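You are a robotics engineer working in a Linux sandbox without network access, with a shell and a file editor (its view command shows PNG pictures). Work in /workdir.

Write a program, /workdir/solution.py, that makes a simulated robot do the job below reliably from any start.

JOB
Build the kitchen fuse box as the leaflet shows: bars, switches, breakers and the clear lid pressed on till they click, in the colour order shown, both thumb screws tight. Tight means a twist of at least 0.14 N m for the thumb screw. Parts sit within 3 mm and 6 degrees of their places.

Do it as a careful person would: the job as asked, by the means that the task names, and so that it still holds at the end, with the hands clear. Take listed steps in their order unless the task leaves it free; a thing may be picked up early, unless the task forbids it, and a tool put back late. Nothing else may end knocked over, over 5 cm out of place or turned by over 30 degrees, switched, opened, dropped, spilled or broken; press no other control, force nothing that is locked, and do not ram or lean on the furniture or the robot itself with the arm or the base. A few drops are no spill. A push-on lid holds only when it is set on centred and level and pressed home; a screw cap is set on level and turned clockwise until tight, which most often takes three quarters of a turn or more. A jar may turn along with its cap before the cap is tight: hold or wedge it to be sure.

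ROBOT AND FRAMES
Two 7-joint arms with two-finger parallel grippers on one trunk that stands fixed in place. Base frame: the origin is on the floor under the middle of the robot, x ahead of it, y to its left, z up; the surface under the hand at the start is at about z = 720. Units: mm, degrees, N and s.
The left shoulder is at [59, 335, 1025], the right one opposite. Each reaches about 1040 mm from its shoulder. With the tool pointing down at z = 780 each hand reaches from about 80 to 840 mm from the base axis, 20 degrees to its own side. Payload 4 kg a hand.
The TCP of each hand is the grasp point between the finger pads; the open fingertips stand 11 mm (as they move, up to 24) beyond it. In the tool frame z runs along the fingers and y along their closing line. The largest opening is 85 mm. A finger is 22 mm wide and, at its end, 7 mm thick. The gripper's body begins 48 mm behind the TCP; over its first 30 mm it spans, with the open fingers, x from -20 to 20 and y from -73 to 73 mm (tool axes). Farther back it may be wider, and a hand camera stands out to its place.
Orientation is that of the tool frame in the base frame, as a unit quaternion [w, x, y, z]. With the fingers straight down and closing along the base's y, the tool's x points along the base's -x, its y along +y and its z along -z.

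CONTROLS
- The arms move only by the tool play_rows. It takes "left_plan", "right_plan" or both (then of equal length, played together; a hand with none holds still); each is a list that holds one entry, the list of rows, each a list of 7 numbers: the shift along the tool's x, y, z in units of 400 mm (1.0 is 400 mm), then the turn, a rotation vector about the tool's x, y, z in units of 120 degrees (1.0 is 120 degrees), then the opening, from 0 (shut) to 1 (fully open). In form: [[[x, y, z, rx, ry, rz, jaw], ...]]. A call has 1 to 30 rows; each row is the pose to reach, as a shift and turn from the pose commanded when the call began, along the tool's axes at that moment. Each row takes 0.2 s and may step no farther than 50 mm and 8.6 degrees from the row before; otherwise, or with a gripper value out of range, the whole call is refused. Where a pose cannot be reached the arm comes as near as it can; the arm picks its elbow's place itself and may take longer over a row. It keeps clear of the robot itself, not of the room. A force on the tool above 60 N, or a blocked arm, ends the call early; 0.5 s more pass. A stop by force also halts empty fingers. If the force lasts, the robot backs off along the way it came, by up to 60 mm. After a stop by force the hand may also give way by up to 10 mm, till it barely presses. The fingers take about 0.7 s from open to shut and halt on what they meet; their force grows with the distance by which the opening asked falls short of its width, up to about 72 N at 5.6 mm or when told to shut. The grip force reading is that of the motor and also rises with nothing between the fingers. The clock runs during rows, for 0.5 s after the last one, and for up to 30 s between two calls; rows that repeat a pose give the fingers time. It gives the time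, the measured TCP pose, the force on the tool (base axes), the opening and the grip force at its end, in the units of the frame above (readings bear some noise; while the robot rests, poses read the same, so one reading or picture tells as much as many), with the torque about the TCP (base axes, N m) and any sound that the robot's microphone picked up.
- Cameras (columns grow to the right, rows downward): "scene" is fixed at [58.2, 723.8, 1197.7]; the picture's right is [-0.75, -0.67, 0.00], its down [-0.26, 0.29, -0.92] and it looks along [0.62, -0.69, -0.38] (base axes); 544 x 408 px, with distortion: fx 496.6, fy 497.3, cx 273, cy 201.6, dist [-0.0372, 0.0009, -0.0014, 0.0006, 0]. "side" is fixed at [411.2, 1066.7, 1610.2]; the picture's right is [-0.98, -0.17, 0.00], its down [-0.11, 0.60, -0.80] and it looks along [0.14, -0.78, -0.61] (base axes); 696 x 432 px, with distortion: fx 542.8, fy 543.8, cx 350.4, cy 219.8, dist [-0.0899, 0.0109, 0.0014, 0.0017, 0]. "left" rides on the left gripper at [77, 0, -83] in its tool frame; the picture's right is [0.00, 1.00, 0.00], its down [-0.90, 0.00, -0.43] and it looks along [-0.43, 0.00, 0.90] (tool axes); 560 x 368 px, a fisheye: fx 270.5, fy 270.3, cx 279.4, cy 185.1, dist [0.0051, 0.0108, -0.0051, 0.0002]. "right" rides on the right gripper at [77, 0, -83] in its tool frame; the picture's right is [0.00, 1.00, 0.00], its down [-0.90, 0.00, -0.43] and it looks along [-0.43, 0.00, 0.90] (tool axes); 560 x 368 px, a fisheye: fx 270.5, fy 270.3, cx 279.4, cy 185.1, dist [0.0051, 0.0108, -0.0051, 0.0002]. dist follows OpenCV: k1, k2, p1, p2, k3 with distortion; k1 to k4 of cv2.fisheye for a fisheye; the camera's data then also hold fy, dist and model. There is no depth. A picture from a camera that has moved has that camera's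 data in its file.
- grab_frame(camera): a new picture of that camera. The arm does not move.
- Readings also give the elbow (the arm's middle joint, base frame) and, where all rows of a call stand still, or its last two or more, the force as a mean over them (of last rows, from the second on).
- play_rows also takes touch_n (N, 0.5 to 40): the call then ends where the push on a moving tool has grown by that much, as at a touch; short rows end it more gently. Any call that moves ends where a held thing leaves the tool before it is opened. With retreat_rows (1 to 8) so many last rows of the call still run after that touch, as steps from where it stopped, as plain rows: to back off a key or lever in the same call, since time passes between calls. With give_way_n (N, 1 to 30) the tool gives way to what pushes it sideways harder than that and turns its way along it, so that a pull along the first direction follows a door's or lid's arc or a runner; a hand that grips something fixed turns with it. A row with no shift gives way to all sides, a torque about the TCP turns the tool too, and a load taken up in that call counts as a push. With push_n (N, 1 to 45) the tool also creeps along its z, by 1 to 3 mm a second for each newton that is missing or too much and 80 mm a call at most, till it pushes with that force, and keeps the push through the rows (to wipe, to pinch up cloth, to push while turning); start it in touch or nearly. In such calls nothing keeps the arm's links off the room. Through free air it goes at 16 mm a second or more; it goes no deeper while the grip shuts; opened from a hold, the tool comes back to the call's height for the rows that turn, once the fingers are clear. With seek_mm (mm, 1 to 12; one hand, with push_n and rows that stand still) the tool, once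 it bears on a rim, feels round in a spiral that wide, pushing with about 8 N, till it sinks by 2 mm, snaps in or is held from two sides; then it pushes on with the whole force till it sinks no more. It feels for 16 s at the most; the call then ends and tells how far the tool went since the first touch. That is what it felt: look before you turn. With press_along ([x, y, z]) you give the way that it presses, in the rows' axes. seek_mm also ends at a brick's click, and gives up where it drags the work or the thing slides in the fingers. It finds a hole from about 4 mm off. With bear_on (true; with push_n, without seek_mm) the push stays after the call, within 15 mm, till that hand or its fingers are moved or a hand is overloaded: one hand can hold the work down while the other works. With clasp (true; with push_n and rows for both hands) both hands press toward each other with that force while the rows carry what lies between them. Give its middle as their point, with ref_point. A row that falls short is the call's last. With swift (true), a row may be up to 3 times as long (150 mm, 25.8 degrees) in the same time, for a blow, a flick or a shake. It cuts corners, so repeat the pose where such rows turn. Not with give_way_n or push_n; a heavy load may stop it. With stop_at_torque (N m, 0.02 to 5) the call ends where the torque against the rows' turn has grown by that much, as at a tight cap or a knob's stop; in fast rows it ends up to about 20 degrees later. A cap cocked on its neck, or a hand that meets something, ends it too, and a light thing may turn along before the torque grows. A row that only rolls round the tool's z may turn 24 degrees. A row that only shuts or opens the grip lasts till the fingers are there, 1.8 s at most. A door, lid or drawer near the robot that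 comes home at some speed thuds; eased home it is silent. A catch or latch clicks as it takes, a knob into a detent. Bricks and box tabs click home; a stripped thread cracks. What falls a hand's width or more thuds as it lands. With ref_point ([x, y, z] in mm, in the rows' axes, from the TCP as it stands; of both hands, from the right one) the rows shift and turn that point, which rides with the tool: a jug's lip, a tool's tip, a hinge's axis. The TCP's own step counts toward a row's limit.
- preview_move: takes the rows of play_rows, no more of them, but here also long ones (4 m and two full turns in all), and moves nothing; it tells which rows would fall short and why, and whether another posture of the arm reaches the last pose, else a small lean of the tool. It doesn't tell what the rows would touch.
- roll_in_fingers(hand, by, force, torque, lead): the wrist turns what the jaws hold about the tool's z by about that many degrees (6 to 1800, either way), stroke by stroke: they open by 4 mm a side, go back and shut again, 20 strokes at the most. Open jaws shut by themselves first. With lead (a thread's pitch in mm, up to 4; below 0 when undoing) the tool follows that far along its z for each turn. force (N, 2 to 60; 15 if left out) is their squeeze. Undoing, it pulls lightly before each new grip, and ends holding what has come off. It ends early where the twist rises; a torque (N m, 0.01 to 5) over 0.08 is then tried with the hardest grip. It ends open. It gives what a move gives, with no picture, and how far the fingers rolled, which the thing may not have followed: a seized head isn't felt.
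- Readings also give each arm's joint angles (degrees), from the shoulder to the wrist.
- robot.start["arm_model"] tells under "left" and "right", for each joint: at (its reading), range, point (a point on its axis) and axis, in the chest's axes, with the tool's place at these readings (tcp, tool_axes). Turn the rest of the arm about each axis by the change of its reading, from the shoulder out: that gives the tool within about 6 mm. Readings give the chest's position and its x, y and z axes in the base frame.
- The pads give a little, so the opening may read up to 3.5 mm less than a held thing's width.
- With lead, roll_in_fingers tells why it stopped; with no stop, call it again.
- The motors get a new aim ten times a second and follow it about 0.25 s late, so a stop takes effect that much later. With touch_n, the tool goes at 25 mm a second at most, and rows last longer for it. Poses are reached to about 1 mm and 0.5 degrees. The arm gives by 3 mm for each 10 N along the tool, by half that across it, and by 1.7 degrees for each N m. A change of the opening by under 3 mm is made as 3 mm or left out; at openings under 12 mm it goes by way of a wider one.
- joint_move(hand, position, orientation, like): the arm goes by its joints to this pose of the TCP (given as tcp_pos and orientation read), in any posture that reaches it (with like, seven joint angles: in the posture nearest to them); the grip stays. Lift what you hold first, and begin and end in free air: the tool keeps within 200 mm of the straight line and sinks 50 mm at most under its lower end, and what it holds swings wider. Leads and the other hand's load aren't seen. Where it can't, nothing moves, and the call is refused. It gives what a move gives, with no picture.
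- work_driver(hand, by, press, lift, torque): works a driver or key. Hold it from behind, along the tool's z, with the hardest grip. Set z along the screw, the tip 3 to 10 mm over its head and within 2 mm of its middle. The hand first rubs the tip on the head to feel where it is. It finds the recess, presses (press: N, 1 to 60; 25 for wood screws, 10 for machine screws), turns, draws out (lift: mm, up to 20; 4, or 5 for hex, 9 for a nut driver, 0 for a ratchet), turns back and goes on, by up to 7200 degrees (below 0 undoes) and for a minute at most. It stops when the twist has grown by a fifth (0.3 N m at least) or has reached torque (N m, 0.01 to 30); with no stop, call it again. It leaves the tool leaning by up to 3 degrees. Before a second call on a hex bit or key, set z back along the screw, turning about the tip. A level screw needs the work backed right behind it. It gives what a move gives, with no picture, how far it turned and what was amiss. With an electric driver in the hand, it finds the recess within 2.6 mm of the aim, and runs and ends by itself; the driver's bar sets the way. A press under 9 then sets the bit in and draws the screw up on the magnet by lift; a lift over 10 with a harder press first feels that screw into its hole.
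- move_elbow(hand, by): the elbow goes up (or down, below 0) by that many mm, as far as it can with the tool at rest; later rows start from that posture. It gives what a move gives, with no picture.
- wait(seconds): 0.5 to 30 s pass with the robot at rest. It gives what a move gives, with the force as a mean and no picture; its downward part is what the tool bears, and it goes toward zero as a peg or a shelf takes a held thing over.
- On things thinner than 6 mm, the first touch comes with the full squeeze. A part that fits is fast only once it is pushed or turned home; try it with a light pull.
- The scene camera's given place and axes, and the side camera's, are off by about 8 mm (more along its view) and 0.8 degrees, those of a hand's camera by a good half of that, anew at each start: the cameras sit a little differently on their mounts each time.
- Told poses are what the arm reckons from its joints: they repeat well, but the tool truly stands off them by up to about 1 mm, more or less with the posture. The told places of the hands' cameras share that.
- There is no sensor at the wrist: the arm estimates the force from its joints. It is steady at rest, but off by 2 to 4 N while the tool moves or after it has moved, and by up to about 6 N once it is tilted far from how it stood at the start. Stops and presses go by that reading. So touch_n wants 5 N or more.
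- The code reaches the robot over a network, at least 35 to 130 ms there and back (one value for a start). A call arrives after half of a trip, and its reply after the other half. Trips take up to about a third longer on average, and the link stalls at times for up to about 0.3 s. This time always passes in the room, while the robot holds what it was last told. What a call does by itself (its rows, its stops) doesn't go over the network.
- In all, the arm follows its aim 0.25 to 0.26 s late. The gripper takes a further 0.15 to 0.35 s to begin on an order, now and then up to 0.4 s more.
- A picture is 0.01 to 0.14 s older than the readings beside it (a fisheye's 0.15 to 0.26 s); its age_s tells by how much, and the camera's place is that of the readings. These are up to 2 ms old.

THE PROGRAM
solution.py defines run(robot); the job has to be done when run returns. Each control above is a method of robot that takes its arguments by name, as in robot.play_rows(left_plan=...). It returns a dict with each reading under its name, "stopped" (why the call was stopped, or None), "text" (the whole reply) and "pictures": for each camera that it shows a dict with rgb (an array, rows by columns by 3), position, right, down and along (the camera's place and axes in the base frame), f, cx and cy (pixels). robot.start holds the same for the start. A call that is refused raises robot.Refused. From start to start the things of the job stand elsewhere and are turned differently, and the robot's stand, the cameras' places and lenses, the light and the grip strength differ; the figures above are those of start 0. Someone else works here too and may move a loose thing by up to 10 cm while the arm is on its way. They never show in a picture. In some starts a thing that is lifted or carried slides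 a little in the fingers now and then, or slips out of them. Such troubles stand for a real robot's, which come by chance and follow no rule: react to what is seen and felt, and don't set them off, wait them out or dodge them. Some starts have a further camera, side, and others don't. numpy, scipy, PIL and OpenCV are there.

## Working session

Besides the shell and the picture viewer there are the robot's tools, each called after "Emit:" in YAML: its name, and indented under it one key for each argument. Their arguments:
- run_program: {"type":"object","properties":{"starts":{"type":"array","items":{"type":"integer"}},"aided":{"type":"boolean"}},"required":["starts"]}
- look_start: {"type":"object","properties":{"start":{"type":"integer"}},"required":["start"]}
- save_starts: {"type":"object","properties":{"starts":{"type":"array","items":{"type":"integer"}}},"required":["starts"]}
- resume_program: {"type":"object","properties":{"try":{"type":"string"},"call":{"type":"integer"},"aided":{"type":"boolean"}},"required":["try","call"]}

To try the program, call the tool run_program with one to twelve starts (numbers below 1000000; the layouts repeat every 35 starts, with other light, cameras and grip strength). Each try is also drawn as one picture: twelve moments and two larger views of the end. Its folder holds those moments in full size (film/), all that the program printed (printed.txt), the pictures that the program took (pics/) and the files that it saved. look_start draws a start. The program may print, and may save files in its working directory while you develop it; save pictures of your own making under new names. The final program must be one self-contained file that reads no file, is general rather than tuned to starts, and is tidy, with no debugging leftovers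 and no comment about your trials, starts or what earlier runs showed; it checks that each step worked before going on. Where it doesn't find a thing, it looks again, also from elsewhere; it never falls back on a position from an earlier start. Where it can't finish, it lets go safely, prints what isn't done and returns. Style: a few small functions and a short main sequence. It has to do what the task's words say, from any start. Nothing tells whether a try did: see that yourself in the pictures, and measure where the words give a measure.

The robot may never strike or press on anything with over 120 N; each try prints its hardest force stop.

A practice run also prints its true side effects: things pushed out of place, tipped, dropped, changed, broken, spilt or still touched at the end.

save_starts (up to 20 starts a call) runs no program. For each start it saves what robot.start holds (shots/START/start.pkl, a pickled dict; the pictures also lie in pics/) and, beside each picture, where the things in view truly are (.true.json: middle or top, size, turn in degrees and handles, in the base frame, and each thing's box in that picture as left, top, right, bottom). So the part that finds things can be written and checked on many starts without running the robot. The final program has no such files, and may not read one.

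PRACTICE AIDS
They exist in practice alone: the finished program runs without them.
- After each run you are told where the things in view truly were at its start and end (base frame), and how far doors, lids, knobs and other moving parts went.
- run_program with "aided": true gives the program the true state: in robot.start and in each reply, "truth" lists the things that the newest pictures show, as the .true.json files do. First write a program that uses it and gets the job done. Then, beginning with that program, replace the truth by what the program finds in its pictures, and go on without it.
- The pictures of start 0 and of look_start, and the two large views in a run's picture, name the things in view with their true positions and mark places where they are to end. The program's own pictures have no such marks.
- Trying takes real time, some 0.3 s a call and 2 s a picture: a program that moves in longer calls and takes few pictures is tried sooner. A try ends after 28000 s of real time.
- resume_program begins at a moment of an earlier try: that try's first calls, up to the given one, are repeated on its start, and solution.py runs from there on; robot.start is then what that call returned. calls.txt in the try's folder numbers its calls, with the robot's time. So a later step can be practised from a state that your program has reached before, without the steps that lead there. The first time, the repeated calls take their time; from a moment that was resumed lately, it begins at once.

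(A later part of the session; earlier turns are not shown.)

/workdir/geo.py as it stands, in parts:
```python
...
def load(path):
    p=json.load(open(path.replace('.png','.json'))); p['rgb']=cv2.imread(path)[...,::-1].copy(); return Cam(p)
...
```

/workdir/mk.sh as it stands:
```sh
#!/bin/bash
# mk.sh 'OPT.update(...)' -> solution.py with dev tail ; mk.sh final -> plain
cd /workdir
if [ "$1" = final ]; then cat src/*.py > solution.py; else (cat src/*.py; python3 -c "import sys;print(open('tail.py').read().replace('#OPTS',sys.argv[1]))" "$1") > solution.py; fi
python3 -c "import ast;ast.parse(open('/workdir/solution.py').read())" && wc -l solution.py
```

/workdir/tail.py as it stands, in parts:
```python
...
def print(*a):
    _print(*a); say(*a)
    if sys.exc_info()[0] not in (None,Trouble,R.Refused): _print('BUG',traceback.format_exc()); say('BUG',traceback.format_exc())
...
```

```bash
cd /workdir && cat src/h_plan.py src/i_kit.py
```

```text
# ---------------------------------------------------------------- choosing grasps

PLAY = 7
HOP_COST = 3.5
MARGINS, TIGHT = ((2, 4), (5, 12)), ((1, 4), (4, 12))
WRIST = [disc('', 0, 0, 43, (-150, -95)), disc('', 0, 0, 48, (-250, -150)), Block('', (45, 104), 46, (-125, -68))]
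Grip = collections.namedtuple('Grip', 'tools costs width leeway')
Hop = collections.namedtuple('Hop', 'arm start grasp grip target cost')


def skin(blocks, step, sides=1):
    """Points over the faces of blocks, or with two sides only along their edges."""
    points = []
    for block in blocks:
        grid = np.array(list(itertools.product(*(np.linspace(-1, 1, int(2 * half / step) + 2) for half in block.half))))
        grid = grid[(np.abs(grid) == 1).sum(1) >= sides]
        if block.round:
            grid[:, :2] /= norm(grid[:, :2]).clip(1)[:, None]
        points.append(block.mid + grid * block.half)
    return np.vstack(points).astype(np.float32)


@functools.cache
def hand_points(width):
    """Points on the fingers, wherever they are while they shut on this width, and points on the rest of the hand."""
    opening, tip = min(width + PLAY, FULL_OPENING), fingertip(width)
    pads, blocks = [Block('', 22, (s * width / 2, s * (opening / 2 + 7)), (tip - 37.5, tip)) for s in BOTH], hand_shape(opening).blocks
    rest, kept = np.r_[skin(blocks[4:], 15), skin(WRIST, 25)], []
    rest = rest[np.argsort(-norm(rest * (2, 1, 1) + 150 * Z))]
    while len(rest):
        kept.append(rest[0])
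        rest = rest[norm(rest - rest[0]) > np.clip(-rest[0, 2] / 3, 9, 30)]
    return np.r_[skin(pads, 5.6, 2), skin(blocks[2:4], 8, 2)], np.array(kept)


def clear_of(shape, tools, width, axis=0 * X):
    """Indices of the tool poses at which the hand touches the shape at most on its faces across the axis."""
    keep = np.arange(len(tools))
    for points, (margin, _) in zip(hand_points(width), MARGINS):
        points = carry(tools[keep], points)
        for mid, half in zip(shape.mids, shape.halves + np.where(axis, -0.5, margin)):
            clear = ~(np.abs(points - mid.astype(np.float32)) < half).all(-1).any(-1)
            keep, points = keep[clear], points[clear]
    return keep


def grip_across(axis, shape, block, sides=BOTH):
    """The tool poses, in a part's frame, at which the pads take one of its blocks; one side will do for a part with twins."""
    width, a, b, tips = 2 * block.half @ axis, np.roll(axis, 1), np.roll(axis, 2), []
    for side, angle in itertools.product(sides, range(0, 360, 15)):
        tip = shift(block.mid) @ turn(axis, angle)
        tip[:3, :3] = tip[:3, :3] @ np.array([side * a, side * axis, -b]).T
        steps = (spread(block.half @ way + 6, np.clip(block.half @ way / 3.5, 1.8, 12)) for way in (a, b))
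        tips += [shift(u * a + v * b) @ tip for u, v in itertools.product(*steps)]
    face = np.array([block.mid + (u * a + v * b) * block.half for u, v in itertools.product(spread(1, 1 / 6), repeat=2)])
    local = carry(inv(tips), face)
    touched = (np.abs(local[..., 0]) < 10) & (np.abs(local[..., 2] + 18.75) < 18)
    share = (touched.mean(1) * max(1, 4 * (block.half @ a) * (block.half @ b) / 450)).clip(0, 1)
    lever = norm(touched @ face / touched.sum(1, keepdims=True).clip(1) - shape.centre)
    tools, costs = np.float32(tips @ shift(0, 0, -fingertip(width)))[share > 0.16], (4 * (1 - share) ** 2 + lever / 40)[share > 0.16]
    keep = clear_of(shape, tools, width, axis)
    return Grip(tools[keep], costs[keep], width, 2.5)


def pinched(shape, tips, least):
    """For fingertip poses at which the pads would meet a shape nearly face to face: tool poses, costs and widths.

    A pinch is the better the less it slants and the farther from the pads' ends it bears.
    """
    local = carry(np.float32(inv(tips)), np.float32(shape.edge))
    x, y, z = np.moveaxis(local, -1, 0)
    between, on_pad, contacts = (np.abs(x) < 12) & (z < 1), (np.abs(x) < 9.5) & (z < -1.5), []
    for side in BOTH:
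        met = on_pad & (side * y > np.where(between, side * y, -99).max(1, keepdims=True) - 1)
        contacts.append(np.where(met.any(1)[:, None], (met[:, None] @ local)[:, 0] / met.sum(1, keepdims=True).clip(1), -side * 99))
    across, middle = contacts[0] - contacts[1], (contacts[0] + contacts[1]) / 2
    slants, widths = norm(across[:, ::2]) / across[:, 1].clip(1), np.ceil(across[:, 1] / 3 + 0.3).astype(int) * 3
    depths = np.min([np.minimum(-contact[:, 2], 12 - np.abs(contact[:, 0])) for contact in contacts], 0)
    good = (across[:, 1] > least) & (widths <= FULL_OPENING - PLAY) & (slants < 0.5)
    tools = tips[good] @ twist(np.c_[middle[good] * Y - fingertip(widths[good, None]) * Z, 0 * middle[good]])
    return tools, 4 * slants[good] + 14 / depths[good], widths[good]


class Room:
    """The space that the things on the bench leave to the hands."""

    def __init__(self, arms, things, margins=MARGINS):
        self.arms, self.margins = arms, margins
        self.maps = {margin: height_map(things, margin) for margin in (0, *np.ravel(margins))}

    def costs(self, tools, width, rise=30):
        """For each arm, what speaks against each pose, come to from so far above: lean, stretch, posture and crowding."""
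        flat = tools.reshape(-1, 4, 4).astype(np.float32)
        lines = np.array([arm.kinematics.line(flat) for arm in self.arms])
        spans, lean = np.maximum(norm(lines) + 4, norm(lines + rise * Z)), np.degrees(np.arccos(-flat[:, 2, 2].clip(-1, 1)))
        reached = (lean < 63) & (spans < LONGEST_SPAN) & (spans > 330)
        costs, keep = (lean / 45) ** 2 + ((spans - 695).clip(0) / 35) ** 2, np.flatnonzero(reached.any(0))
        for points, (least, ample) in zip(hand_points(width), self.margins):
            points = carry(flat[keep], points)
            clear = (points[..., 2] - height_at(self.maps[least], points)).min(1) > 0.7 * least
            keep, points = keep[clear], points[clear]
            costs[:, keep] += (1 - (points[..., 2] - height_at(self.maps[ample], points)).min(1) / ample).clip(0, 1)
        total = np.full(costs.shape, np.inf, np.float32)
        for index, arm in enumerate(self.arms):
            own = keep[reached[index, keep]]
            total[index, own] = costs[index, own] + arm.kinematics.postures(flat[own])[1].min(1) / 2
        return np.where(total < 40, total, np.inf).reshape(len(self.arms), *tools.shape[:-2])

    def holds(self, part, grips, pose, rise=30):
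        """The costs of holding a part at a pose, by arm, twin and grasp."""
        return np.concatenate([self.costs(pose @ part.twins[:, None] @ grip.tools, grip.width, rise) for grip in grips], -1)

    def reaches(self, part):
        return np.isfinite(self.holds(part, part.grips, part.pose)).any()

    def pinches(self, part):
        """Grasps that meet a small part askew from the robot's side: good enough to lift it out of a tight spot."""
        chance, least, found = np.random.default_rng(), 0.6 * part.grips[0].width, []
        for _ in range(50):
            tips = twist(chance.uniform((-16, 0, -3, 0, 0, 0), (16, 0, 8, 0, 0, 0), (8000, 6)))
            turns = twist(np.zeros((len(tips), 6)))
            turns[:, :3, :3] = Rotation.from_euler('ZXY', chance.uniform((-55, -14, -40), (55, 14, -5), (len(tips), 3)), degrees=True).as_matrix()
            tips = inv(part.pose) @ shift(part.middle) @ turns @ DOWN @ tips
            found.append(pinched(part.shape, tips, least))
        tools, costs, widths = map(np.concatenate, zip(*found))
        for width in np.unique(widths):
            own = np.flatnonzero(widths == width)
            totals = self.costs(part.pose @ tools[own], width, 10).min(0) + costs[own]
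            best = own[totals.argsort()[:min(np.isfinite(totals).sum(), 20)]]
            yield Grip(tools[best], costs[best], width, max(width - least, PLAY - 1))

    def rests(self, part, ups, on_table=False):
        """Poses in which a part can be put down on free stretches of the mat, or lying on the table in front of it."""
        heights, size, spots = self.maps[0], norm(part.shape.high - part.shape.low) / 2, []
        floor, ground = (TABLE, np.roll(heights, -58, 0) > MAT_TOP - 2) if on_table else (MAT_TOP, heights > MAT_TOP - 2)
        masks = heights < floor + 2, heights < MAT_TOP + 15, ground
        clear, airy, footing = (cv2.distanceTransform(np.uint8(mask), cv2.DIST_L2, 5) for mask in masks)
        space = np.minimum(clear, footing * max(1, size / 75))
        cells = np.argwhere(space[::4, ::4] > 20) * 4
        merit = np.minimum(airy[tuple(cells.T)], 90) + 2 * np.minimum(space[tuple(cells.T)], max(45, size)) - 0.2 * np.abs(cells[:, 0] - 200)
        while len(cells) and len(spots) < 6:
            spots.append(cells[merit.argmax()])
            far = norm(cells - spots[-1]) > 90
            cells, merit = cells[far], merit[far]
        poses = [shift(*(spot + AREA_LOW), floor) @ turn(Z, yaw) @ part.resting(up)
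                 for spot, yaw, up in itertools.product(spots, range(0, 360, 30), ups) if not (on_table and up[2] > 0.9)]
        core = part.shape.centre + (part.shape.edge - part.shape.centre) / max(1, size / 50)
        return [pose for pose in poses
                if height_at(clear, carry(pose, part.shape.edge)).min() > 4 and height_at(footing, carry(pose, core)).min() > 4]


def cheapest_hop(room, part, grips, targets, ends, rise=30):
    """The best grasp of a part, and the target to bring it to; ends are the costs at the targets, by arm, twin and grasp."""
    start = room.holds(part, grips, part.pose, rise) + np.concatenate([grip.costs + 2 * part.misses[grip.width] for grip in grips])
    totals = start.min(1) + np.min(ends, (0, 2), initial=np.inf) if targets else np.array([])
    if not np.isfinite(totals).any():
        return None
    arm, grasp = np.unravel_index(totals.argmin(), totals.shape)
    target, twin = divmod(np.argmin([end[arm, :, grasp] for end in ends]), len(part.twins))
    tool, grip = [(tool, grip) for grip in grips for tool in grip.tools][grasp]
    return Hop(room.arms[arm], part.pose @ part.twins[start[arm, :, grasp].argmin()], tool, grip, targets[target] @ part.twins[twin], totals.min())


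def hop_towards(room, part, targets):
    """The first move of the cheapest way to bring a part to one of the targets, with put-downs and new grasps where needed.

    Low targets are preferred, and a last grasp at which the hand's camera looks down on the target.
    """
    quality = np.concatenate([grip.costs for grip in part.grips])
    sights = unit((np.concatenate([grip.tools for grip in part.grips]) @ CAMERA)[:, :3, 3])
    drawbacks = quality * part.snaps + 12 * (1 - sights[:, 2].clip(0) ** 2) ** 4
    ends = [1.5 * room.holds(part, part.grips, target, 50) + drawbacks + (target - targets[0])[2, 3] / 8 for target in targets]
    hop = cheapest_hop(room, part, part.grips, targets, ends)
    if (hop and hop.cost < HOP_COST + 5) or not room.reaches(part):
        return hop
    rests, stops = [], []
    for on_table in (False, True):
        more = room.rests(part, part.steady_ups, on_table)
        rests, stops = rests + more, stops + [room.holds(part, part.grips, rest) for rest in more]
        later, onward = [], np.min(ends, (0, 2))
        for _ in range(3 if rests else 0):
            later = np.array(stops) + HOP_COST + (np.min(stops, 2) + quality + onward).min((1, 2))[:, None, None, None]
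            onward = np.minimum(onward, later.min((0, 2)))
        if hop := cheapest_hop(room, part, part.grips, targets + rests, [*ends, *later]):
            return hop


def hop_aside(room, part, away_from):
    """A move that puts a part down in the open, well away from a spot: by a square grasp or else askew, on a steady side or else as it is."""
    for askew in (False, True):
        grips = list(room.pinches(part)) if askew else part.grips
        for ups in (part.steady_ups, [part.pose[2, :3]]) if grips else ():
            rests = room.rests(part, ups)
            nearness = [4 * np.clip(1.5 - norm(middle_of(part.shape, rest)[:3, 3] - away_from) / 130, 0, 1) for rest in rests]
            if hop := cheapest_hop(room, part, grips, rests, [room.holds(part, grips, rest) + near for rest, near in zip(rests, nearness)], 10):
                return hop


# ---------------------------------------------------------------- the leaflet's steps

RAIL = (('main switch', 'red', 2), ('earth leakage switch', 'yellow', 2), ('purple breaker', 'purple', 1), ('blue breaker', 'blue', 1),
        ('black breaker', 'dark', 1), ('black breaker', 'dark', 1), ('orange breaker', 'orange', 1), ('green breaker', 'green', 1),
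        ('blank module', 'grey', 1))


class Part(Thing):
    """A thing that goes into the box.

    seat is its place in the box, releases are the heights above that at which the fingers may let go,
    and entry is the height within which it is in its guides. It comes down a sidestep clear of its neighbour.
    misses counts, by their width, the grasps that did not hold it where it lies.
    """

    def __init__(self, name, shape, grips, seat, entry, snaps=False, releases=(0,), sidestep=0, steady_ups=None, **symmetry):
        super().__init__(name, shape, **symmetry)
        self.grips, self.seat, self.entry, self.snaps, self.releases, self.sidestep = grips, seat, entry, snaps, releases, sidestep
        self.steady_ups, self.misses = steady_ups or self.ups, collections.Counter()
        self.sure = self.handled = self.tumbled = self.doubted = self.fitted = False

    def lose(self, why):
        """Marks it as to be looked for."""
        self.sure = False
        raise Trouble(f'the {self.name} {why}')

    def try_in(self, grip):
        """Notes a try at putting it in with this grip, which makes another one the likelier choice should there be a next try."""
        self.grips = [own._replace(costs=own.costs + (own is grip)) for own in self.grips]

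    def fit_in(self, box):
        self.fitted = True
        self.place(box @ self.seat)

    def offset(self, pose):
        """By how many mm and degrees it is off a pose."""
        ways = apart(middle_of(self.shape, self.pose @ self.twins), middle_of(self.shape, pose))
        return norm(ways[:, :3]).min(), norm(ways[:, 3:]).min()


def grommets():
    rubber = Block('', 10, 31.8, (0, 28.8))
    grips = [grip_across(X, GROMMET, rubber, [1]), grip_across(Y, GROMMET, rubber, [1]), grip_across(Z, GROMMET, rubber)]
    return [Part('grommet', GROMMET, grips, shift(83.5, k * SLOT_PITCH, 10.6), 23, releases=(0, 4, 8, 12, 16), twins=2, ups=(Z, X), odd_ups=(Y,))
            for k in (1, 0, -1)]


def bars():
    shape, plastic = bar_shape('blue'), Block('', 14, 56, (0, 20))
    grips = [grip_across(X, shape, plastic, [1]), grip_across(Y, shape, plastic, [1]), grip_across(Z, shape, Block('', 10, 51.6, (0, 27)))]
    return [*(Part(f'{colour} bar', bar_shape(colour), grips, shift(56, y, 3), 4.5, True, twins=2, ups=(Z, X), odd_ups=(-Z,))
              for colour, y in (('blue', 42), ('green', -42))),
            Part('busbar', BUSBAR, [grip_across(X, BUSBAR, Block('', 12, 160, (2, 21.6)))], shift(-53, 1.5 * PITCH, 3), 6.5, odd_ups=(-X, -Z))]


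@functools.cache
def module_grips(ways):
    shape, width = module_shape('red', ways), 18 * ways - 0.2
    return [grip_across(X, shape, Block('', 45, width, (49, 67))), grip_across(Y, shape, Block('', 45, width, (10, 67))),
            *(grip_across(axis, shape, Block('', (s * 23, s * 41), width, (0, 49))) for s in BOTH for axis in (Y, Z))]


def modules():
    """The switches, the breakers and the blank, from right to left."""
    start = -5.5 * PITCH
    for name, colour, ways in RAIL:
        symmetry = dict(twins=2, ups=(Z, Y), odd_ups=(X,)) if colour == 'grey' else dict(ups=(Z, Y, -Y), odd_ups=(X, -X))
        yield Part(name, module_shape(colour, ways), module_grips(ways), shift(0, start + ways * PITCH / 2, 5.9), 3.2, True, sidestep=4, **symmetry)
        start += ways * PITCH


def closures():
    """The cover, the screws and the lid; the fingers stay off the lid's foot, where one would jam against the cover's handle."""
    knob = [grip_across(X, SCREW, Block('', 19.8, 6, (17, 30)), [1])]
    handle = grip_across(X, COVER, Block('', (40.5, 52.5), 109, (18.8, 33)))
    rims = [grip_across(X, COVER, Block('', (-85, -23.5), 109, (0, 18.8))),
            *(grip_across(Y, COVER, Block('', 47, (s * 102.8, s * 125), (0, 18.8))) for s in BOTH)]
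    lid = grip_across(X, Shape([*LID.blocks, Block('', 90, 212, (0, 7))], 0), Block('', 53, (10, 55), (0, 28)), [1])
    return [Part('cover', COVER, [handle, *(rim._replace(costs=rim.costs + 4, leeway=4) for rim in rims)], shift(0, 0, 40.5), 6),
            *(Part('thumb screw', SCREW, knob, shift(*s * POST, 44.1), 8.5, releases=(4.7,), steady_ups=(X,), twins=24, ups=(Z, X), odd_ups=(-Z,))
              for s in (-1, 1)),
            Part('clear lid', LID, [lid], shift(0, 0, 60.5), 4.5, True, twins=2)]


@functools.cache
def assembly(parts):
    """The shape of the base with these parts in their seats."""
    return Shape(BASE.blocks + [block.shifted(part.seat[:3, 3]) for part in parts for block in part.shape.blocks], 5)


def kit():
    """All parts in the order in which they go in."""
    return [*grommets(), *bars(), *modules(), *closures()]
```

```bash
cd /workdir && cat src/j_world.py src/e_arm.py tail.py
```

```text
# ---------------------------------------------------------------- moving about and keeping track

OVERVIEW = [(560, 460, 1000), (740, 460, 1040), (740, 280, 1040), (560, 280, 1000), (560, 100, 1000), (740, 100, 1040)]
CALIBRATION = [(25, 0, 0), (25, 90, 0), (55, 20, 0), (25, -90, 0), (10, -150, 0)]
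ALL_ROUND, FARTHER_OUT = [(0, -120, 18), (0, 0, 12), (0, 120, 18)], [(10, 110, 0), (25, 0, 0), (10, -110, 0)]
NEAR, ON_THE_LEVEL, ON_THE_BENCH = (5, 3, 2, 1.2, 0.8), np.array([1, 1, 0, 0, 0, 1]), (3, 3, 0.7, 0.3, 0.3, 3)


def slab(name, size, height, pose):
    return Thing(name, Shape([Block('', *size, (0, height))], 0), pose)


def passing_over(arm, heights, tools, gap):
    """The tool poses, raised to a level at which the hand and its load clear the heights, and drawn within reach."""
    widths = [round(arm.grip)] if arm.load else [0, FULL_OPENING - PLAY]
    points = np.vstack([points for width in widths for points in hand_points(width)])
    points = np.r_[points, carry(arm.held, arm.load.shape.edge)] if arm.load else points
    for _ in range(4):
        tools = arm.kinematics.within_reach(tools)
        places = carry(tools, points)
        level = (tools[:, 2, 3] + (height_at(heights, places) + gap - places[..., 2]).max(1)).max()
        tools[:, 2, 3] = np.maximum(tools[:, 2, 3], level)
    return arm.kinematics.within_reach(tools)


def fly(arm, heights, goal, *later):
    """Brings a hand over everything to the goal, or as near above it as there is room; an empty hand opens there."""
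    goal = passing_over(arm, heights, goal[None], 12)[0]
    posture = arm.posture(goal, *later)
    count = int(max(norm((goal - arm.pose)[:3, 3]) / 39, np.abs(posture - arm.joints).max() / 7.5)) + 2
    path = np.linspace(arm.pose, goal, count)
    path[1:-1, :3, :3] = arm.kinematics.orientation(np.linspace(arm.joints, posture, count))[1:-1]
    path = passing_over(arm, np.maximum(heights, MAT_TOP + 62), path, 22)
    rise = path[0, 2, 3] - arm.pose[2, 3]
    for leg in (arm.column(arm.pose, 0, rise), path) if rise > 3 else (path,):
        arrived = arm.move(*leg[1:])
        if arm.stopped:
            raise Trouble(f'the {arm.side} arm was stopped on its way')
    if not arrived or np.abs(posture - arm.joints).max() > 25:
        arm.move(arm.column(arm.pose, 0, 30)[-1])
        arm.swing(arm.column(path[-1], 0, 30)[-1], posture)
    arm.move(*arm.column(goal, arm.pose[2, 3] - goal[2, 3], 0)[1:], jaw=None if arm.load else FULL_OPENING, still=2)


def find_box(views):
    """The pose of the box's base, which stands on the mat."""
    scan = Scan(views, [slab('mat', (2000, 2000), MAT_THICKNESS, shift(700, 0, TABLE))], [], BENCH_LOW, BENCH_HIGH)
    guesses = scan.guesses(Thing('base', BASE), (Z,), 4, False)
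    fits = [refine(BASE, pose, views, []) for guess in guesses for pose in (guess, reversed_pose(BASE, guess))]
    return max(fits, key=lambda found: found[1], default=(None, 0))


def upright_at(pose, height):
    """The pose's place and heading, level at this height."""
    return shift(*pose[:2, 3], height) @ turn(Z, np.degrees(np.arctan2(pose[1, 0], pose[0, 0])))


def calibrate(views, box):
    """Corrects the cameras' places and colours by pictures of the box; returns its pose and the share of its edges met."""
    for reaches in ((16, 16, 12, 12, 10, 10), (10, 10, 7, 7, 5, 5), (7, 5, 5, 3, 3, 2), (4, 3, 2, 1.2, 0.8), (2, 1.2, 0.8, 0.8)):
        box, support = fit(BASE, box, views, slack=(5, 5, 3, 0.1, 0.1, 1), reaches=reaches, remount=1)
    points, samples = carry(box, BASE.face), collections.defaultdict(list)
    for view in views:
        facing = (BASE.face_colour == 'white') & ((unit(view.pose[:3, 3] - points) @ box[:3, :3] * BASE.face_out).sum(1) > 0.5)
        samples[view.mount] += list(sample(view.rgb, view.project(points[unhidden(view, points, facing, [(BASE, box)])])))
    for mount, colours in samples.items():
        mount.white = np.median(colours, 0)
    return upright_at(box, MAT_TOP), support


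class Bench:
    """The two arms, and what is known of the things round them; that is stale once a hand has met something unforeseen."""

    def __init__(self, robot):
        self.arms, self.parts = [Arm(robot, side) for side in ('left', 'right')], kit()
        self.mat, self.base, self.stale = Thing('mat', MAT), Thing('base', BASE), False
        self.scenery = [slab('unseen', (900, 2000), 130, shift(900, 0, TABLE))]

    def things(self, *but):
        but = [*but, *(arm.load for arm in self.arms)]
        return [thing for thing in (self.mat, self.base, *self.scenery, *self.parts) if thing.pose is not None and thing not in but]

    def loose(self):
        return [part for part in self.parts if not part.fitted]

    def fitted(self):
        return [part for part in self.parts if part.fitted]

    def room(self, *but, margins=MARGINS):
        return Room(self.arms, self.things(*but), margins)

    def park(self, *arms):
        for arm in arms:
            if norm((arm.pose - arm.parking)[:3, 3]) > 100:
                fly(arm, height_map(self.things(), 25), arm.parking)

    def travel(self, arm, goal, *later):
        self.park(*(other for other in self.arms if other is not arm))
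        fly(arm, height_map(self.things(), 25), goal, *later)

    def overview(self, offset):
        """Pictures of the whole bench from straight above."""
        for (arm, side), place in itertools.product(zip(self.arms, BOTH), OVERVIEW):
            self.travel(arm, shift(np.add(place, offset) * (1, side, 1)) @ DOWN @ turn(Z, 90) @ inv(CAMERA))
            yield arm.look()

    def peer(self, arm, point, distance, angles):
        """Pictures of a spot, with the hand at each of these leans towards the robot, headings and tilts."""
        heading = np.degrees(np.arctan2(*(point - arm.kinematics.shoulder)[1::-1]))
        for lean, yaw, tilt in angles:
            camera = turn(Z, heading) @ turn(Y, -lean) @ turn(Z, yaw) @ turn(Y, tilt) @ DOWN @ CAMERA
            self.travel(arm, shift(point - camera[:3, 3] - distance * camera[:3, 2]) @ camera @ inv(CAMERA))
            yield arm.look()

    def survey(self):
        """Finds the box, learns the cameras' errors from it, and finds all that lies round it."""
        views = []
        for offset in ((0, 0, 0), (-40, -80, 0), (30, 60, 30)):
            views += self.overview(offset)
            if self.base.pose is None:
                self.meet_box(views)
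            if self.base.pose is not None and self.take_stock(views):
                return
        if self.base.pose is None:
            raise Trouble('the box is not to be found')

    def meet_box(self, views):
        box, mark = find_box(views)
        if mark < 0.2:
            return
        close = [view for arm in self.arms[::-1] for view in self.peer(arm, box[:3, 3] + 13 * Z, 270, CALIBRATION)]
        box, support = calibrate(close, upright_at(box, MAT_TOP))
        if support > 0.4:
            self.mat.place(box), self.base.place(box)
            heaps = find_heaps(Scan(views, [self.mat], [], BENCH_LOW, BENCH_HIGH))
            leaflet = Thing('leaflet', LEAFLET, find_leaflet(views, box, solids([self.base]))[0])
            self.scenery = [leaflet, Thing('clutter', SURROUNDINGS, box), *heaps]

    def locate(self, parts, views, middle, reach, least):
        """Looks in pictures for parts within reach of a spot: round the box, then in and on it."""
        box, built = self.base.pose, [self.base, *self.fitted()]
        low, high = np.maximum(middle - reach, BENCH_LOW), np.minimum(middle + reach, BENCH_HIGH - (100, 0))
        find(parts, views, [self.mat], [*self.things(self.mat), slab('roof', (170, 250), 40, box)], low, high, least)
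        low, high = np.maximum(low, box[:2, 3] - BASE.high[:2]), np.minimum(high, box[:2, 3] + BASE.high[:2])
        if (high - low > 20).all():
            find([part for part in parts if part.handled], views, [self.mat, *built], self.things(self.mat, *built), low, high, max(least, 0.42))

    def take_stock(self, views):
        """Finds the loose parts anew, the plain blank last; tells whether none is missing."""
        loose = self.loose()
        for part in loose:
            part.pose = None
        for parts in ([part for part in loose if part.name != 'blank module'], loose):
            self.locate(parts, views, self.base.pose[:2, 3], 520, 0)
        for part in loose:
            part.sure = part.pose is not None and part.pose[2, 2] > 0.9
            part.tumbled |= part.handled or not part.sure
        return all(part.pose is not None for part in loose)

    def look_over(self):
        """Takes stock again, each time from slightly different places."""
        self.take_stock(list(self.overview(np.random.default_rng().uniform(-40, 40, 3))))
        self.stale = False

    def search(self, part):
        """Looks for a part from all round where it was last known, then farther out, then over the whole bench."""
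        if part.pose is not None:
            last, spot, part.pose = part.pose, part.middle, None
            spot[2] = min(spot[2], height_at(height_map(self.things()), spot) + 15)
            arm = min(self.arms, key=lambda arm: norm(arm.kinematics.shoulder - spot))
            views, part.glimpses = part.glimpses, []
            for distance, angles, reach, least in ((185, ALL_ROUND, 90, 0.5), (320, FARTHER_OUT, 230, 0)):
                views += self.peer(arm, spot, distance, angles)
                self.locate([part], views, spot[:2], reach, least)
                if part.pose is not None:
                    way, angle = part.offset(last)
                    part.sure, part.tumbled = way < 90 or part.pose[2, 2] > 0.9, part.tumbled or way > 10 or angle > 20
                    return
        part.tumbled = True
        self.look_over()
        if part.pose is None:
            part.lose('is not to be found')

    def sight(self, part, view, guesses, slack=ON_THE_BENCH, least=0.25):
        """Corrects a part's pose by one picture, which has to show it near one of the guesses."""
        others = neighbours(part.shape, part.pose, solids(self.things(part, self.mat)))
        guesses = [*guesses, settle(part.shape, guesses[0], [view], others, (4, 2), ON_THE_LEVEL)]
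        fits = [fit(part.shape, guess, [view], others, slack, shift(part.middle), NEAR, STEADY) for guess in guesses]
        marks = [abs(support * colour_mark(colour_tests(part.shape, pose, [view], others), pose)) ** 0.5 for pose, support in fits]
        if max(marks) < least:
            part.glimpses = [view]
            part.lose('is not where it was')
        part.place(fits[np.argmax(marks)][0])
        if min(part.offset(guess)[0] for guess in guesses[:-1]) > 8:
            part.lose('has moved')
        return marks

    def box_in(self, view, *hiding):
        """The box's pose as one picture shows it; where the mat has slid, what is on it is taken to have gone along."""
        shape, box = assembly(tuple(self.fitted())), self.base.pose
        others = [(other, pose) for other, pose in [*solids(self.things(self.mat, self.base, *self.fitted())), *hiding] if other is not LID]
        fits = [fit(shape, box, [view], neighbours(shape, box, others), slack, None, reaches, STEADY)
                for slack, reaches in (((1.5, 1.5, 1, 0.15, 0.15, 0.2), NEAR), ((8, 8, 1, 0.15, 0.15, 2), (16, 11, 8, *NEAR)))]
        pose, support = fits[fits[1][1] > fits[0][1] + 0.1]
        if support < 0.15:
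            raise Trouble('the box is not to be seen')
        slide = upright_at(pose, MAT_TOP) @ inv(box)
        if norm(carry(slide @ box, BASE.corners) - carry(box, BASE.corners)).max() > 3.5:
            for thing in self.things(*self.scenery):
                thing.place(slide @ thing.pose)
        return pose


# ---------------------------------------------------------------- one arm

FULL_OPENING = 85
DOWN = turn(X, 180)


class Trouble(Exception):
    """A step did not go as planned."""


def attempt(step, *arguments):
    """Takes a step and tells whether it went well; whatever went wrong is left to the next step to put right."""
    try:
        step(*arguments)
    except Exception as trouble:
        print(f'Trouble: {trouble}')
        return False
    return True


class Arm:
    """An arm with its gripper and its camera.

    load is the part in its fingers, held that part's pose in the tool frame and grip its width;
    snapped tells whether that part has been heard to snap in, and not to pop out since.
    """

    def __init__(self, robot, side):
        self.robot, self.side, self.kinematics = robot, side, Kinematics(robot.start, side)
        self.parking = shift(self.kinematics.shoulder * (1, 1.35, 1) + 360 * X) @ turn(Y, -10) @ DOWN
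        self.bias, self.mount, self.load, self.held, self.grip, self.snapped = np.zeros(3), Mount(), None, SAME, 0, False
        self.note(robot.start)
        self.jaw = min(self.width, FULL_OPENING)
        self.view(robot.start)

    def note(self, reply):
        """Takes in the readings of a reply."""
        position, quaternion, self.joints, self.width, self.force, self.squeeze = (
            np.array(reply[f'{self.side}_{name}']) for name in ('tcp_pos', 'orientation', 'joint angles', 'grip_width', 'force', 'grasp_force'))
        self.pose = shift(position - self.bias)
        self.pose[:3, :3] = Rotation.from_quat(np.roll(quaternion, -1)).as_matrix()
        self.text, self.stopped = reply['text'], reply.get('stopped') or ''
        self.snapped = (self.snapped or 'snap' in self.text or 'click' in self.text) and 'pop' not in self.text
        if self.load and self.width < self.grip / 2:
            self.unload().lose('has slipped out of the fingers')

    def unload(self):
        """Takes the load to be no longer held, and to be where the fingers left it."""
        part, self.load = self.load, None
        part.place(self.pose @ self.held)
        return part

    def move(self, *goals, jaw=None, step=40, still=0, **options):
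        """Goes straight from goal to goal, then rests for so many rows; tells whether it got there unhindered."""
        self.jaw = self.jaw if jaw is None else min(jaw, FULL_OPENING)
        path = [self.pose]
        for goal in goals:
            way = apart(goal, path[-1])
            count = int(max(norm(way[:3]) / step, norm(way[3:]) / (24 if options.get('swift') else 8))) + 1
            path += list(nudge(path[-1], way * np.arange(1, count + 1)[:, None] / count))
        path = np.array(path[1:] + path[-1:] * still)
        while len(path):
            rows = untwist(inv(self.pose) @ path[:30]) / np.repeat([400, 120], 3)
            rows = np.c_[rows, np.full(len(rows), self.jaw / FULL_OPENING)]
            self.note(self.robot.play_rows(**{f'{self.side}_plan': [rows.tolist()]}, **options))
            if 'left the tool' in self.stopped:
                path = path[norm(apart(path[:30], self.pose)).argmin():]
            elif self.stopped or 'out of reach' in self.text:
                return False
            else:
                path = path[30:]
        return True

    def posture(self, goal, *later):
        """Joint angles for a pose, with the elbow where it also suits the later poses."""
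        joints, awkward = self.kinematics.postures(np.array([goal, *later]))
        wraps = np.abs(np.diff(joints, axis=0)).max((0, 2), initial=0) > 180
        return joints[0, (awkward.max(0) + 50 * wraps + np.abs(joints[0] - self.joints).max(1) / 100).argmin()]

    def swing(self, goal, posture):
        """Goes by the joints through free air; where the robot finds no way, the elbow is raised first."""
        quaternion = np.roll(Rotation.from_matrix(goal[:3, :3]).as_quat(), 1)
        order = dict(hand=self.side, position=(goal[:3, 3] + self.bias).tolist(), orientation=quaternion.tolist(), like=posture.tolist())
        try:
            self.note(self.robot.joint_move(**order))
        except self.robot.Refused:
            self.note(self.robot.move_elbow(hand=self.side, by=150))
            self.note(self.robot.joint_move(**order))

    def column(self, tool, *heights, along_pads=False):
        """Poses from one height over a tool pose to another, drawn in where they would be out of reach."""
        way = unit(Z - along_pads * tool[2, 1] * tool[:3, 1])
        count = int(abs(heights[1] - heights[0]) / 39) + 2
        return self.kinematics.within_reach(np.array([shift(way * height) @ tool for height in np.linspace(*heights, count)]))

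    def view(self, reply):
        """The reply's picture; its camera place shows by how much the position readings are off."""
        view = View(reply['pictures'][self.side], self.mount, float(self.width))
        self.bias = self.bias + self.pose[:3, 3] - view.tool[:3, 3]
        self.pose[:3, 3] = view.tool[:3, 3]
        return view

    def look(self):
        return self.view(self.robot.grab_frame(camera=self.side))


# ================= development tail (never part of the final program)
import pickle, time, os, traceback
np.set_printoptions(precision=1, suppress=True, linewidth=220)
OPT = {}
#OPTS
class Logged:
    def __init__(s, robot):
        s.robot=robot; s.start=robot.start; s.Refused=robot.Refused; s.log=[]; s.n=0; s.t=0; s.pics=0; s.truth={}
    def __getattr__(s, name):
        f=getattr(s.robot,name)
        def call(**kw):
            r=f(**kw); s.n+=1; s.t=r.get('t',s.t); s.last=r
            for t in r.get('truth',()) if name=='grab_frame' else (): pass
            s.log.append((s.n,name,kw,{k:v for k,v in r.items() if k!='pictures'}))
            e=' | '.join(l for l in r['text'].split('\n') if l.strip() and not l.startswith(('t:','left_','right_','chest','left joints allow','right joints allow','taken','stops so far')))
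            if name!='grab_frame':
                side='left' if 'left_plan' in kw or kw.get('hand')=='left' else 'right'
                if e or name=='joint_move' or 'push_n' in kw or 'stop_at_torque' in kw:
                    say('   .',name[:5],' '.join(f'{k[:5]}{v}' for k,v in kw.items() if k in('push_n','touch_n','swift'))+(f" w{r[side+'_grip_width']} g{r[side+'_grasp_force']} j7 {r[side+'_joint angles'][6]}" if 'stop_at_torque' in kw else ''),np.array(r[side+'_tcp_pos']),'F',np.array(r[side+'_force']),'M',r[side+'_ft_torque'],e.split('; the commanded')[0].replace('the force on the tool changed by as much as was asked','touch')[:170])
            else: s.pics+=1
            return r
        return call
LOG=[]; DATA=[]; R=None; T0=time.time()
def say(*a):
    line=f'[{R.n} t{R.t:.0f} r{time.time()-T0:.0f}] '+' '.join(map(str,a)); LOG.append(line)
    with open('dev.txt','a') as f: f.write(line+'\n')
def vdat(v): return dict(n=getattr(v,'n',None),error=v.mount.error.copy(),white=v.mount.white.copy(),opening=v.opening,told=v.told)
def wrap(owner,name,before=None,after=None):
    f=owner[name] if isinstance(owner,dict) else getattr(owner,name)
    def g(*a,**k):
        c=before(*a,**k) if before else None; r=f(*a,**k)
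        if after: after(c,r,*a,**k)
        return r
    if isinstance(owner,dict): owner[name]=g
    else: setattr(owner,name,g)
G=globals(); lean=lambda T:round(float(np.degrees(np.arccos(np.clip(-T[2,2],-1,1)))))
def pz(p): return 'None' if p.pose is None else f'{p.middle} up{p.pose[2,:3]} yaw{np.degrees(np.arctan2(p.pose[1,1],p.pose[0,1])):.0f}'
def true_of(p):
    ts=[t for t in R.last.get('truth',()) if 'centre' in t]
    if not ts or p.pose is None: return ''
    t=min(ts,key=lambda t:norm(np.array(t['centre'])-p.middle)); return f"TRUE {t['name']} {np.array(t['centre'])-p.middle} yaw{t.get('yaw')} tilt{t.get('tilt')}"
def snap(b): return dict(parts=[(p.pose,p.sure,False,p.fitted,p.tumbled,p.handled,p.last) for p in b.parts],box=b.base.pose,scenery=[(t.name,[(x.mid,x.half) for x in t.shape.blocks],t.pose) for t in b.scenery],arms=[dict(error=a.mount.error,white=a.mount.white,bias=a.bias,held=a.held,grip=a.grip,jaw=a.jaw,load=b.parts.index(a.load) if a.load else None) for a in b.arms])
def restore(b,s):
    for p,(pose,p.sure,_,p.fitted,p.tumbled,p.handled,p.last) in zip(b.parts,s['parts']):
        if pose is not None: p.place(pose)
    b.mat.place(s['box']); b.base.place(s['box'])
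    b.scenery=[Thing(n,LEAFLET if n=='leaflet' else Shape([Block('',*zip(m-h,m+h)) for m,h in bl],0),pose) for n,bl,pose in s['scenery']]
    for a,d in zip(b.arms,s['arms']):
        a.mount.error,a.mount.white,a.held,a.grip,a.jaw=d['error'],d['white'],d['held'],d['grip'],d['jaw']; a.load=None if d['load'] is None else b.parts[d['load']]
LASTFIT=[]
wrap(G,'fit',after=lambda c,r,*a,**k:LASTFIT.append(r[1]))
def _look(c,r,a): r.n=R.n; DATA.append(('look',R.n,a.side,vdat(r),R.last.get('truth')))
wrap(Arm,'look',after=_look)
def _adv(b,p): DATA.append(('state',R.n,b.parts.index(p),snap(b))); pickle.dump((R.log,DATA),open('log.pkl','wb'))
wrap(G,'advance',before=_adv,after=lambda c,r,b,p:p.fitted and say('FITTED',p.name))
wrap(G,'next_hop',after=lambda c,r,b,p:say('HOP',r[0].name,pz(r[0]),r[1].arm.side,f'w{r[1].grip.width:.0f} lean {lean(r[1].start@r[1].grasp)}>{lean(r[1].target@r[1].grasp)} cost {r[1].cost:.1f} to',middle_of(r[0].shape,r[1].target)[:3,3],'up',r[1].target[2,:3]))
wrap(G,'calibrate',after=lambda c,r,v,b:say('calibrated',untwist(r[0]),round(r[1],2),[(untwist(m.error),m.white) for m in {x.mount for x in v}]))
wrap(G,'find_box',after=lambda c,r,v:say('box',untwist(r[0]),round(r[1],2)))
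wrap(Bench,'take_stock',after=lambda c,r,b,v:say('stock',r,[(t.name,t.middle) for t in b.scenery],''.join(f"\n      {p.name} {pz(p)} {getattr(p,'mark',0):.2f}" for p in b.loose())))
wrap(Bench,'search',before=lambda b,p:(say('search',p.name,pz(p)),DATA.append(('search',R.n,b.parts.index(p),snap(b)))),after=lambda c,r,b,p:say('  found',pz(p),f"{getattr(p,'mark',0):.2f}",true_of(p)))
def _s0(b,p,v,g,s=ON_THE_BENCH,l=0): DATA.append(('sight',v.n,b.parts.index(p),snap(b),g,s)); return middle_of(p.shape,g[0])
wrap(Bench,'sight',before=_s0,after=lambda c,r,b,p,v,g,*s:say('  sight',p.name,apart(middle_of(p.shape,p.pose),c),np.round(r,2).tolist(),true_of(p)))
def _b0(b,v,*h): LASTFIT.clear(); DATA.append(('box',v.n,snap(b))); return b.base.pose
wrap(Bench,'box_in',before=_b0,after=lambda c,r,b,v,*h:say('  box',np.round(apart(r,c),2).tolist(),np.round(LASTFIT,2).tolist()))
def _l0(a): LASTFIT.clear(); return a.held
def _l1(c,r,a):
    DATA.append(('load',r.n,a.load.name,c,a.held,a.grip)); p=Thing('',a.load.shape,r.tool@a.held); m=shift(a.load.shape.centre)
    say('  load',apart(a.held@m,c@m),f'{LASTFIT[0]:.2f} w{a.width} g{r.tool[2,:3]*-1}',true_of(p))
wrap(G,'look_at_load',before=_l0,after=_l1)
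wrap(G,'lower',after=lambda c,r,a,*x,**k:r>1 and say('  lower short',round(r,1)))
wrap(G,'feel_in',after=lambda c,r,a,tool,rel:(say('  in at',apart(a.pose,tool),'release',round(rel,1)),setattr(a,'aimed',tool)))
wrap(G,'press_home',after=lambda c,r,a,p:say('  pressed',apart(a.pose,a.aimed),a.snapped))
wrap(G,'tell_way_up',after=lambda c,r,b,p:(say('  way up',pz(p),true_of(p)),DATA.append(('wayup',R.n,p.pose))))
wrap(G,'check',after=lambda c,r,b,a,p:say('  check',np.round(p.offset(b.base.pose@p.seat),1)))
wrap(G,'fit_part',after=lambda c,r,b,p:p.shape is LID and min(b.arms,key=lambda a:norm(a.pose[:3,3]-p.middle)).look())
wrap(G,'fly',after=lambda c,r,a,*x:OPT.get('fly') and say('  fly',a.side,a.pose[:3,3],a.joints.round()))
_print=print
import sys
def print(*a):
    _print(*a); say(*a)
    if sys.exc_info()[0] not in (None,Trouble,R.Refused): _print('BUG',traceback.format_exc()); say('BUG',traceback.format_exc())
_run=run
def run(robot):
    global R
    R=Logged(robot)
    if 'choose' in OPT: OPT.update(OPT['choose'](robot.start['t']))
    if 'resume' in OPT:
        log,data=pickle.load(open(f"/workdir/runs/{OPT['resume'][0]}/log.pkl",'rb')); first=pickle.load(open(f"/workdir/runs/{OPT['resume'][0]}/start.pkl",'rb'))
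        now=dict(first); now.update({k:v for k,v in robot.wait(seconds=.5).items() if k!='pictures'}); now['pictures']={k:robot.grab_frame(camera=k)['pictures'][k] for k in('left','right')}; R.start=now
        state=[d for d in data if d[0]=='state' and d[1]==OPT['resume'][1]][-1][3]; Bench.survey=lambda b:restore(b,state)
    pickle.dump({k:v for k,v in R.start.items() if k!='pictures'},open('start.pkl','wb'))
    fp=G['fit_part']
    if 'hook' in OPT: OPT['hook']()
    def fit_part(b,p):
        if b.parts.index(p) not in OPT.get('only',range(19)): return True
        if 'patience' not in OPT: return fp(b,p)
        left=OPT['patience']*4+8
        while left>0 and not p.fitted: left-=1 if attempt(advance,b,p) else 4
        if not p.fitted: say('GIVING UP',p.name)
        return p.fitted or OPT.get('go_on')
    G['fit_part']=fit_part
    try: _run(R)
    except Exception: print(traceback.format_exc())
    finally: pickle.dump((R.log,DATA),open('log.pkl','wb')); _print('calls',R.n,'pics',R.pics,'t',R.t,'real',round(time.time()-T0),'cpu',round(time.process_time()))
```

```bash
cd /workdir && python3 - <<'E'
import pickle
log,data=pickle.load(open('runs/034_start202/log.pkl','rb'))
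print([d[1] for d in data if d[0]=='state'][:20])
E
./mk.sh "OPT.update(only=(0,1),resume=('034_start202',148))"
```

```text
[109, 148, 172, 177, 177, 189, 189, 202, 202, 251, 265, 265, 278, 278, 291, 291, 304, 304, 353, 367]
1898 solution.py
```

Emit:
resume_program:
  try: "034_start202"
  call: 148

```text
start 202: the program ran to its end; ended at 838 s after 263 calls; force stops 0; side effects: none; picture: runs/035_start202/film.png
truly, at the start (base frame, mm): cable grommet middle [508.0, -17.0, 725.0], turned 90.0 degrees; cable grommet middle [550.0, 105.0, 746.0], turned -136.0 degrees; cable grommet middle [556.0, 46.0, 746.0], turned -86.0 degrees; busbar middle [592.0, -20.0, 743.0], turned -90.0 degrees; fuse box cover middle [707.0, 243.0, 749.0], turned -90.0 degrees; blue neutral bar middle [519.0, -247.0, 738.0], turned 158.0 degrees; green earth bar middle [557.0, -365.0, 746.0], turned -90.0 degrees; main switch middle [755.0, -225.0, 770.0], turned -90.0 degrees; earth leakage switch middle [653.0, -350.0, 770.0], turned -90.0 degrees; purple breaker middle [755.0, -415.0, 770.0], turned -90.0 degrees; blue breaker middle [653.0, -215.0, 770.0], turned -90.0 degrees; black breaker middle [755.0, -325.0, 770.0], turned -90.0 degrees; black breaker middle [653.0, -285.0, 770.0], turned -90.0 degrees; orange breaker middle [653.0, -415.0, 770.0], turned -90.0 degrees; green breaker middle [755.0, -280.0, 770.0], turned -90.0 degrees; blank module middle [833.0, -357.0, 736.0], turned -2.0 degrees
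truly, at the end (base frame, mm): cable grommet middle [508.0, -17.0, 725.0], turned 90.0 degrees; cable grommet middle [790.0, -40.0, 757.0], turned 90.0 degrees; cable grommet middle [790.0, 15.0, 757.0], turned 90.0 degrees; busbar middle [592.0, -16.0, 743.0], turned -90.0 degrees; fuse box cover middle [707.0, 243.0, 749.0], turned -90.0 degrees; blue neutral bar middle [519.0, -247.0, 738.0], turned 159.0 degrees; green earth bar middle [557.0, -365.0, 746.0], turned -90.0 degrees; main switch middle [755.0, -225.0, 770.0], turned -90.0 degrees; earth leakage switch middle [653.0, -350.0, 770.0], turned -90.0 degrees; purple breaker middle [755.0, -415.0, 770.0], turned -90.0 degrees; blue breaker middle [653.0, -215.0, 770.0], turned -90.0 degrees; black breaker middle [755.0, -325.0, 770.0], turned -90.0 degrees; black breaker middle [653.0, -285.0, 770.0], turned -90.0 degrees; orange breaker middle [653.0, -415.0, 770.0], turned -90.0 degrees; green breaker middle [755.0, -280.0, 770.0], turned -90.0 degrees; blank module middle [833.0, -357.0, 736.0], turned -2.0 degrees
Trouble: the grommet was not grasped as planned
Not done: grommet, blue bar, green bar, busbar, main switch, earth leakage switch, purple breaker, blue breaker, black breaker, black breaker, orange breaker, green breaker, blank module, cover, thumb screw, thumb screw, clear lid
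calls 260 pics 35 t 838.4 real 1013 cpu 76
```

```bash
cd /workdir && cut -c1-170 runs/035_start202/dev.txt | grep -v "   \. " | head -60; ./mk.sh "pass"
```

```text
[0 t0 r307] search grommet [788.7  11.4 782.3] up[-0.  0.  1.] yaw-90
[24 t347 r371]   found [791.1  11.1 778.5] up[0.  0.2 1. ] yaw-97 0.00 
[24 t347 r371] HOP grommet [791.1  11.1 778.5] up[0.  0.2 1. ] yaw-97 left w32 lean 32>30 cost 5.8 to [789.9  14.3 769. ] up [0. 0. 1.]
[29 t361 r382]   sight grommet [ 1.1 -0.8 -0.   0.   0.   2.6] [0.55, 0.52] 
[34 t369 r389] Trouble: the grommet was not grasped as planned
[34 t369 r389] search grommet [792.2  10.3 778.4] up[0.  0.2 1. ] yaw-95
[46 t392 r411]   found [873.5  40.8 725. ] up[1. 0. 0.] yaw69 0.00 
[46 t392 r411] search grommet [873.5  40.8 725. ] up[1. 0. 0.] yaw69
[59 t417 r435]   found [873.8  40.2 725. ] up[ 1. -0. -0.] yaw-112 0.00 
[59 t417 r440] HOP grommet [873.8  40.2 725. ] up[ 1. -0. -0.] yaw-112 left w32 lean 30>30 cost 25.8 to [ 572. -300.  737.] up [1. 0. 0.]
[63 t432 r452]   sight grommet [-1.4  0.  -0.2 -0.  -0.   1.2] [0.71, 0.71] 
[71 t444 r468]   load [-1.2 -0.4  2.3  0.1  0.1  0. ] 0.53 w31.8 g[-0.5 -0.   0.9] 
[75 t452 r483] HOP grommet [ 571.9 -299.7  737. ] up[1. 0. 0.] yaw-120 right w32 lean 0>0 cost 15.5 to [ 572. -300.  737.] up [-1. -0.  0.]
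[86 t482 r509]   sight grommet [ 2.3 -0.  -0.1  0.   0.1  1.4] [0.59, 0.6] 
[94 t498 r531]   load [-1.1 -0.   0.5  0.   2.1 -0.1] 0.38 w31.8 g[ 0. -0.  1.] 
[98 t505 r546] HOP grommet [ 572.2 -299.5  737. ] up[-1. -0. -0.] yaw-90 left w32 lean 30>60 cost 8.9 to [ 588.  -132.   746.4] up [0. 0. 1.]
[107 t530 r566]   sight grommet [-2.1 -0.3 -0.2  0.  -0.1  0.7] [0.47, 0.47] 
[118 t554 r599]   load [-1.5  0.1  1.3  0.   2.1 -0.1] 0.37 w31.8 g[-0.9 -0.   0.5] 
[126 t569 r616]   sight grommet [-1.2 -0.7 -0.2 -0.   0.1 -0.8] [0.59, 0.59] 
[126 t569 r616]   way up [ 587.4 -132.2  746.2] up[ 0. -0. -1.] yaw89 
[126 t569 r621] HOP grommet [ 587.4 -132.2  746.2] up[ 0. -0. -1.] yaw89 left w32 lean 60>30 cost 29.0 to [ 572. -300.  737.] up [-1. -0.  0.]
[130 t581 r631]   sight grommet [-0.3  1.  -0.3 -0.  -0.1  0.5] [0.65, 0.65] 
[141 t605 r664]   load [-1.4 -0.3  1.1  0.1 -0.  -0.2] 0.44 w31.8 g[ 0.5 -0.   0.9] 
[145 t611 r681] HOP grommet [ 572.2 -299.4  737. ] up[-1.  0.  0.] yaw90 right w32 lean 0>0 cost 14.8 to [ 572. -300.  737.] up [-1. -0.  0.]
[155 t645 r710]   sight grommet [ 0.9  0.3 -0.3  0.   0.   0.1] [0.61, 0.62] 
[164 t663 r742]   load [-0.5 -0.1  0.2 -0.   0.3  0. ] 0.49 w31.8 g[-0.  0.  1.] 
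[168 t669 r761] HOP grommet [ 571.6 -299.7  737. ] up[-1.  0.  0.] yaw-90 left w32 lean 30>60 cost 8.9 to [ 588.  -132.   746.4] up [0. 0. 1.]
[177 t698 r791]   sight grommet [-0.5 -0.3 -0.7 -0.   0.1  1. ] [0.57, 0.56] 
[188 t723 r833]   load [ 0.5  0.1  0.4  0.   2.  -0. ] 0.35 w31.8 g[-0.9 -0.   0.5] 
[196 t737 r852]   sight grommet [-0.9  0.  -0.  -0.  -0.1  1.2] [0.57, 0.58] 
[196 t737 r852]   way up [ 588.  -131.9  746.4] up[-0.  0.  1.] yaw-88 
[196 t737 r852] HOP grommet [ 588.  -131.9  746.4] up[-0.  0.  1.] yaw-88 left w32 lean 30>30 cost 5.2 to [789.9  14.3 773. ] up [0. 0. 1.]
[202 t748 r864]   sight grommet [ 0.1  0.6 -0.1  0.  -0.1 -0.8] [0.71, 0.71] 
[210 t762 r885]   load [-1.3 -0.6  2.   0.1 -1.5  0.1] 0.58 w31.8 g[-0.5  0.   0.9] 
[210 t762 r886]   box [-0.76, -0.05, 0.53, -0.1, -0.04, -0.02] [0.48, 0.48]
[214 t766 r892]   load [-0.  -0.1  0.1  0.1  0.1  0. ] 0.58 w31.8 g[-0.5 -0.   0.9] 
[214 t766 r892]   box [-0.91, -0.37, 0.6, -0.09, -0.01, -0.01] [0.45, 0.45]
[220 t774 r908]   in at [-0.9  0.3 15.2  0.1  0.1 -0.3] release 16.0
[226 t780 r918]   box [-0.88, -0.54, 0.44, -0.11, -0.01, 0.0] [0.44, 0.44]
[226 t780 r918]   sight grommet [-0.9  0.3 -0.7  0.6  1.8 -0.1] [0.77, 0.51, 0.77] 
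[226 t780 r918]   check [0.9 1.9]
[226 t780 r918] FITTED grommet
[226 t780 r918] HOP grommet [549.7 103.5 746.4] up[-0.  0.  1.] yaw45 right w32 lean 15>15 cost 5.0 to [790.1 -40.7 773. ] up [0. 0. 1.]
[233 t797 r937]   sight grommet [ 2.5  0.  -0.2 -0.  -0.  -1.6] [0.63, 0.64] 
[241 t812 r966]   load [-0.3  0.1  1.5  0.2 -1.8 -0.1] 0.56 w31.8 g[-0.3 -0.   1. ] 
[241 t812 r966]   box [0.38, -0.75, 0.17, -0.11, 0.02, 0.1] [0.54, 0.54]
[245 t816 r974]   load [-0.2 -0.   0.2  0.2  0.1 -0.1] 0.60 w31.8 g[-0.3 -0.   1. ] 
[245 t816 r974]   box [0.51, -0.55, 0.63, -0.12, 0.03, 0.08] [0.55, 0.55]
[251 t825 r995]   in at [-1.3  0.4 15.3  0.3 -0.3  0.4] release 16.0
[257 t831 r1006]   box [0.42, -0.68, 0.67, -0.08, -0.04, 0.08] [0.5, 0.51]
[257 t831 r1006]   sight grommet [-0.8  0.3 -2.1  0.   1.4 -0.3] [0.77, 0.33, 0.75] 
[257 t831 r1006]   check [0.8 1.4]
[257 t831 r1006] FITTED grommet
[260 t838 r1013] Not done: grommet, blue bar, green bar, busbar, main switch, earth leakage switch, purple breaker, blue breaker, black breaker, black breaker, orange bre
1898 solution.py
```

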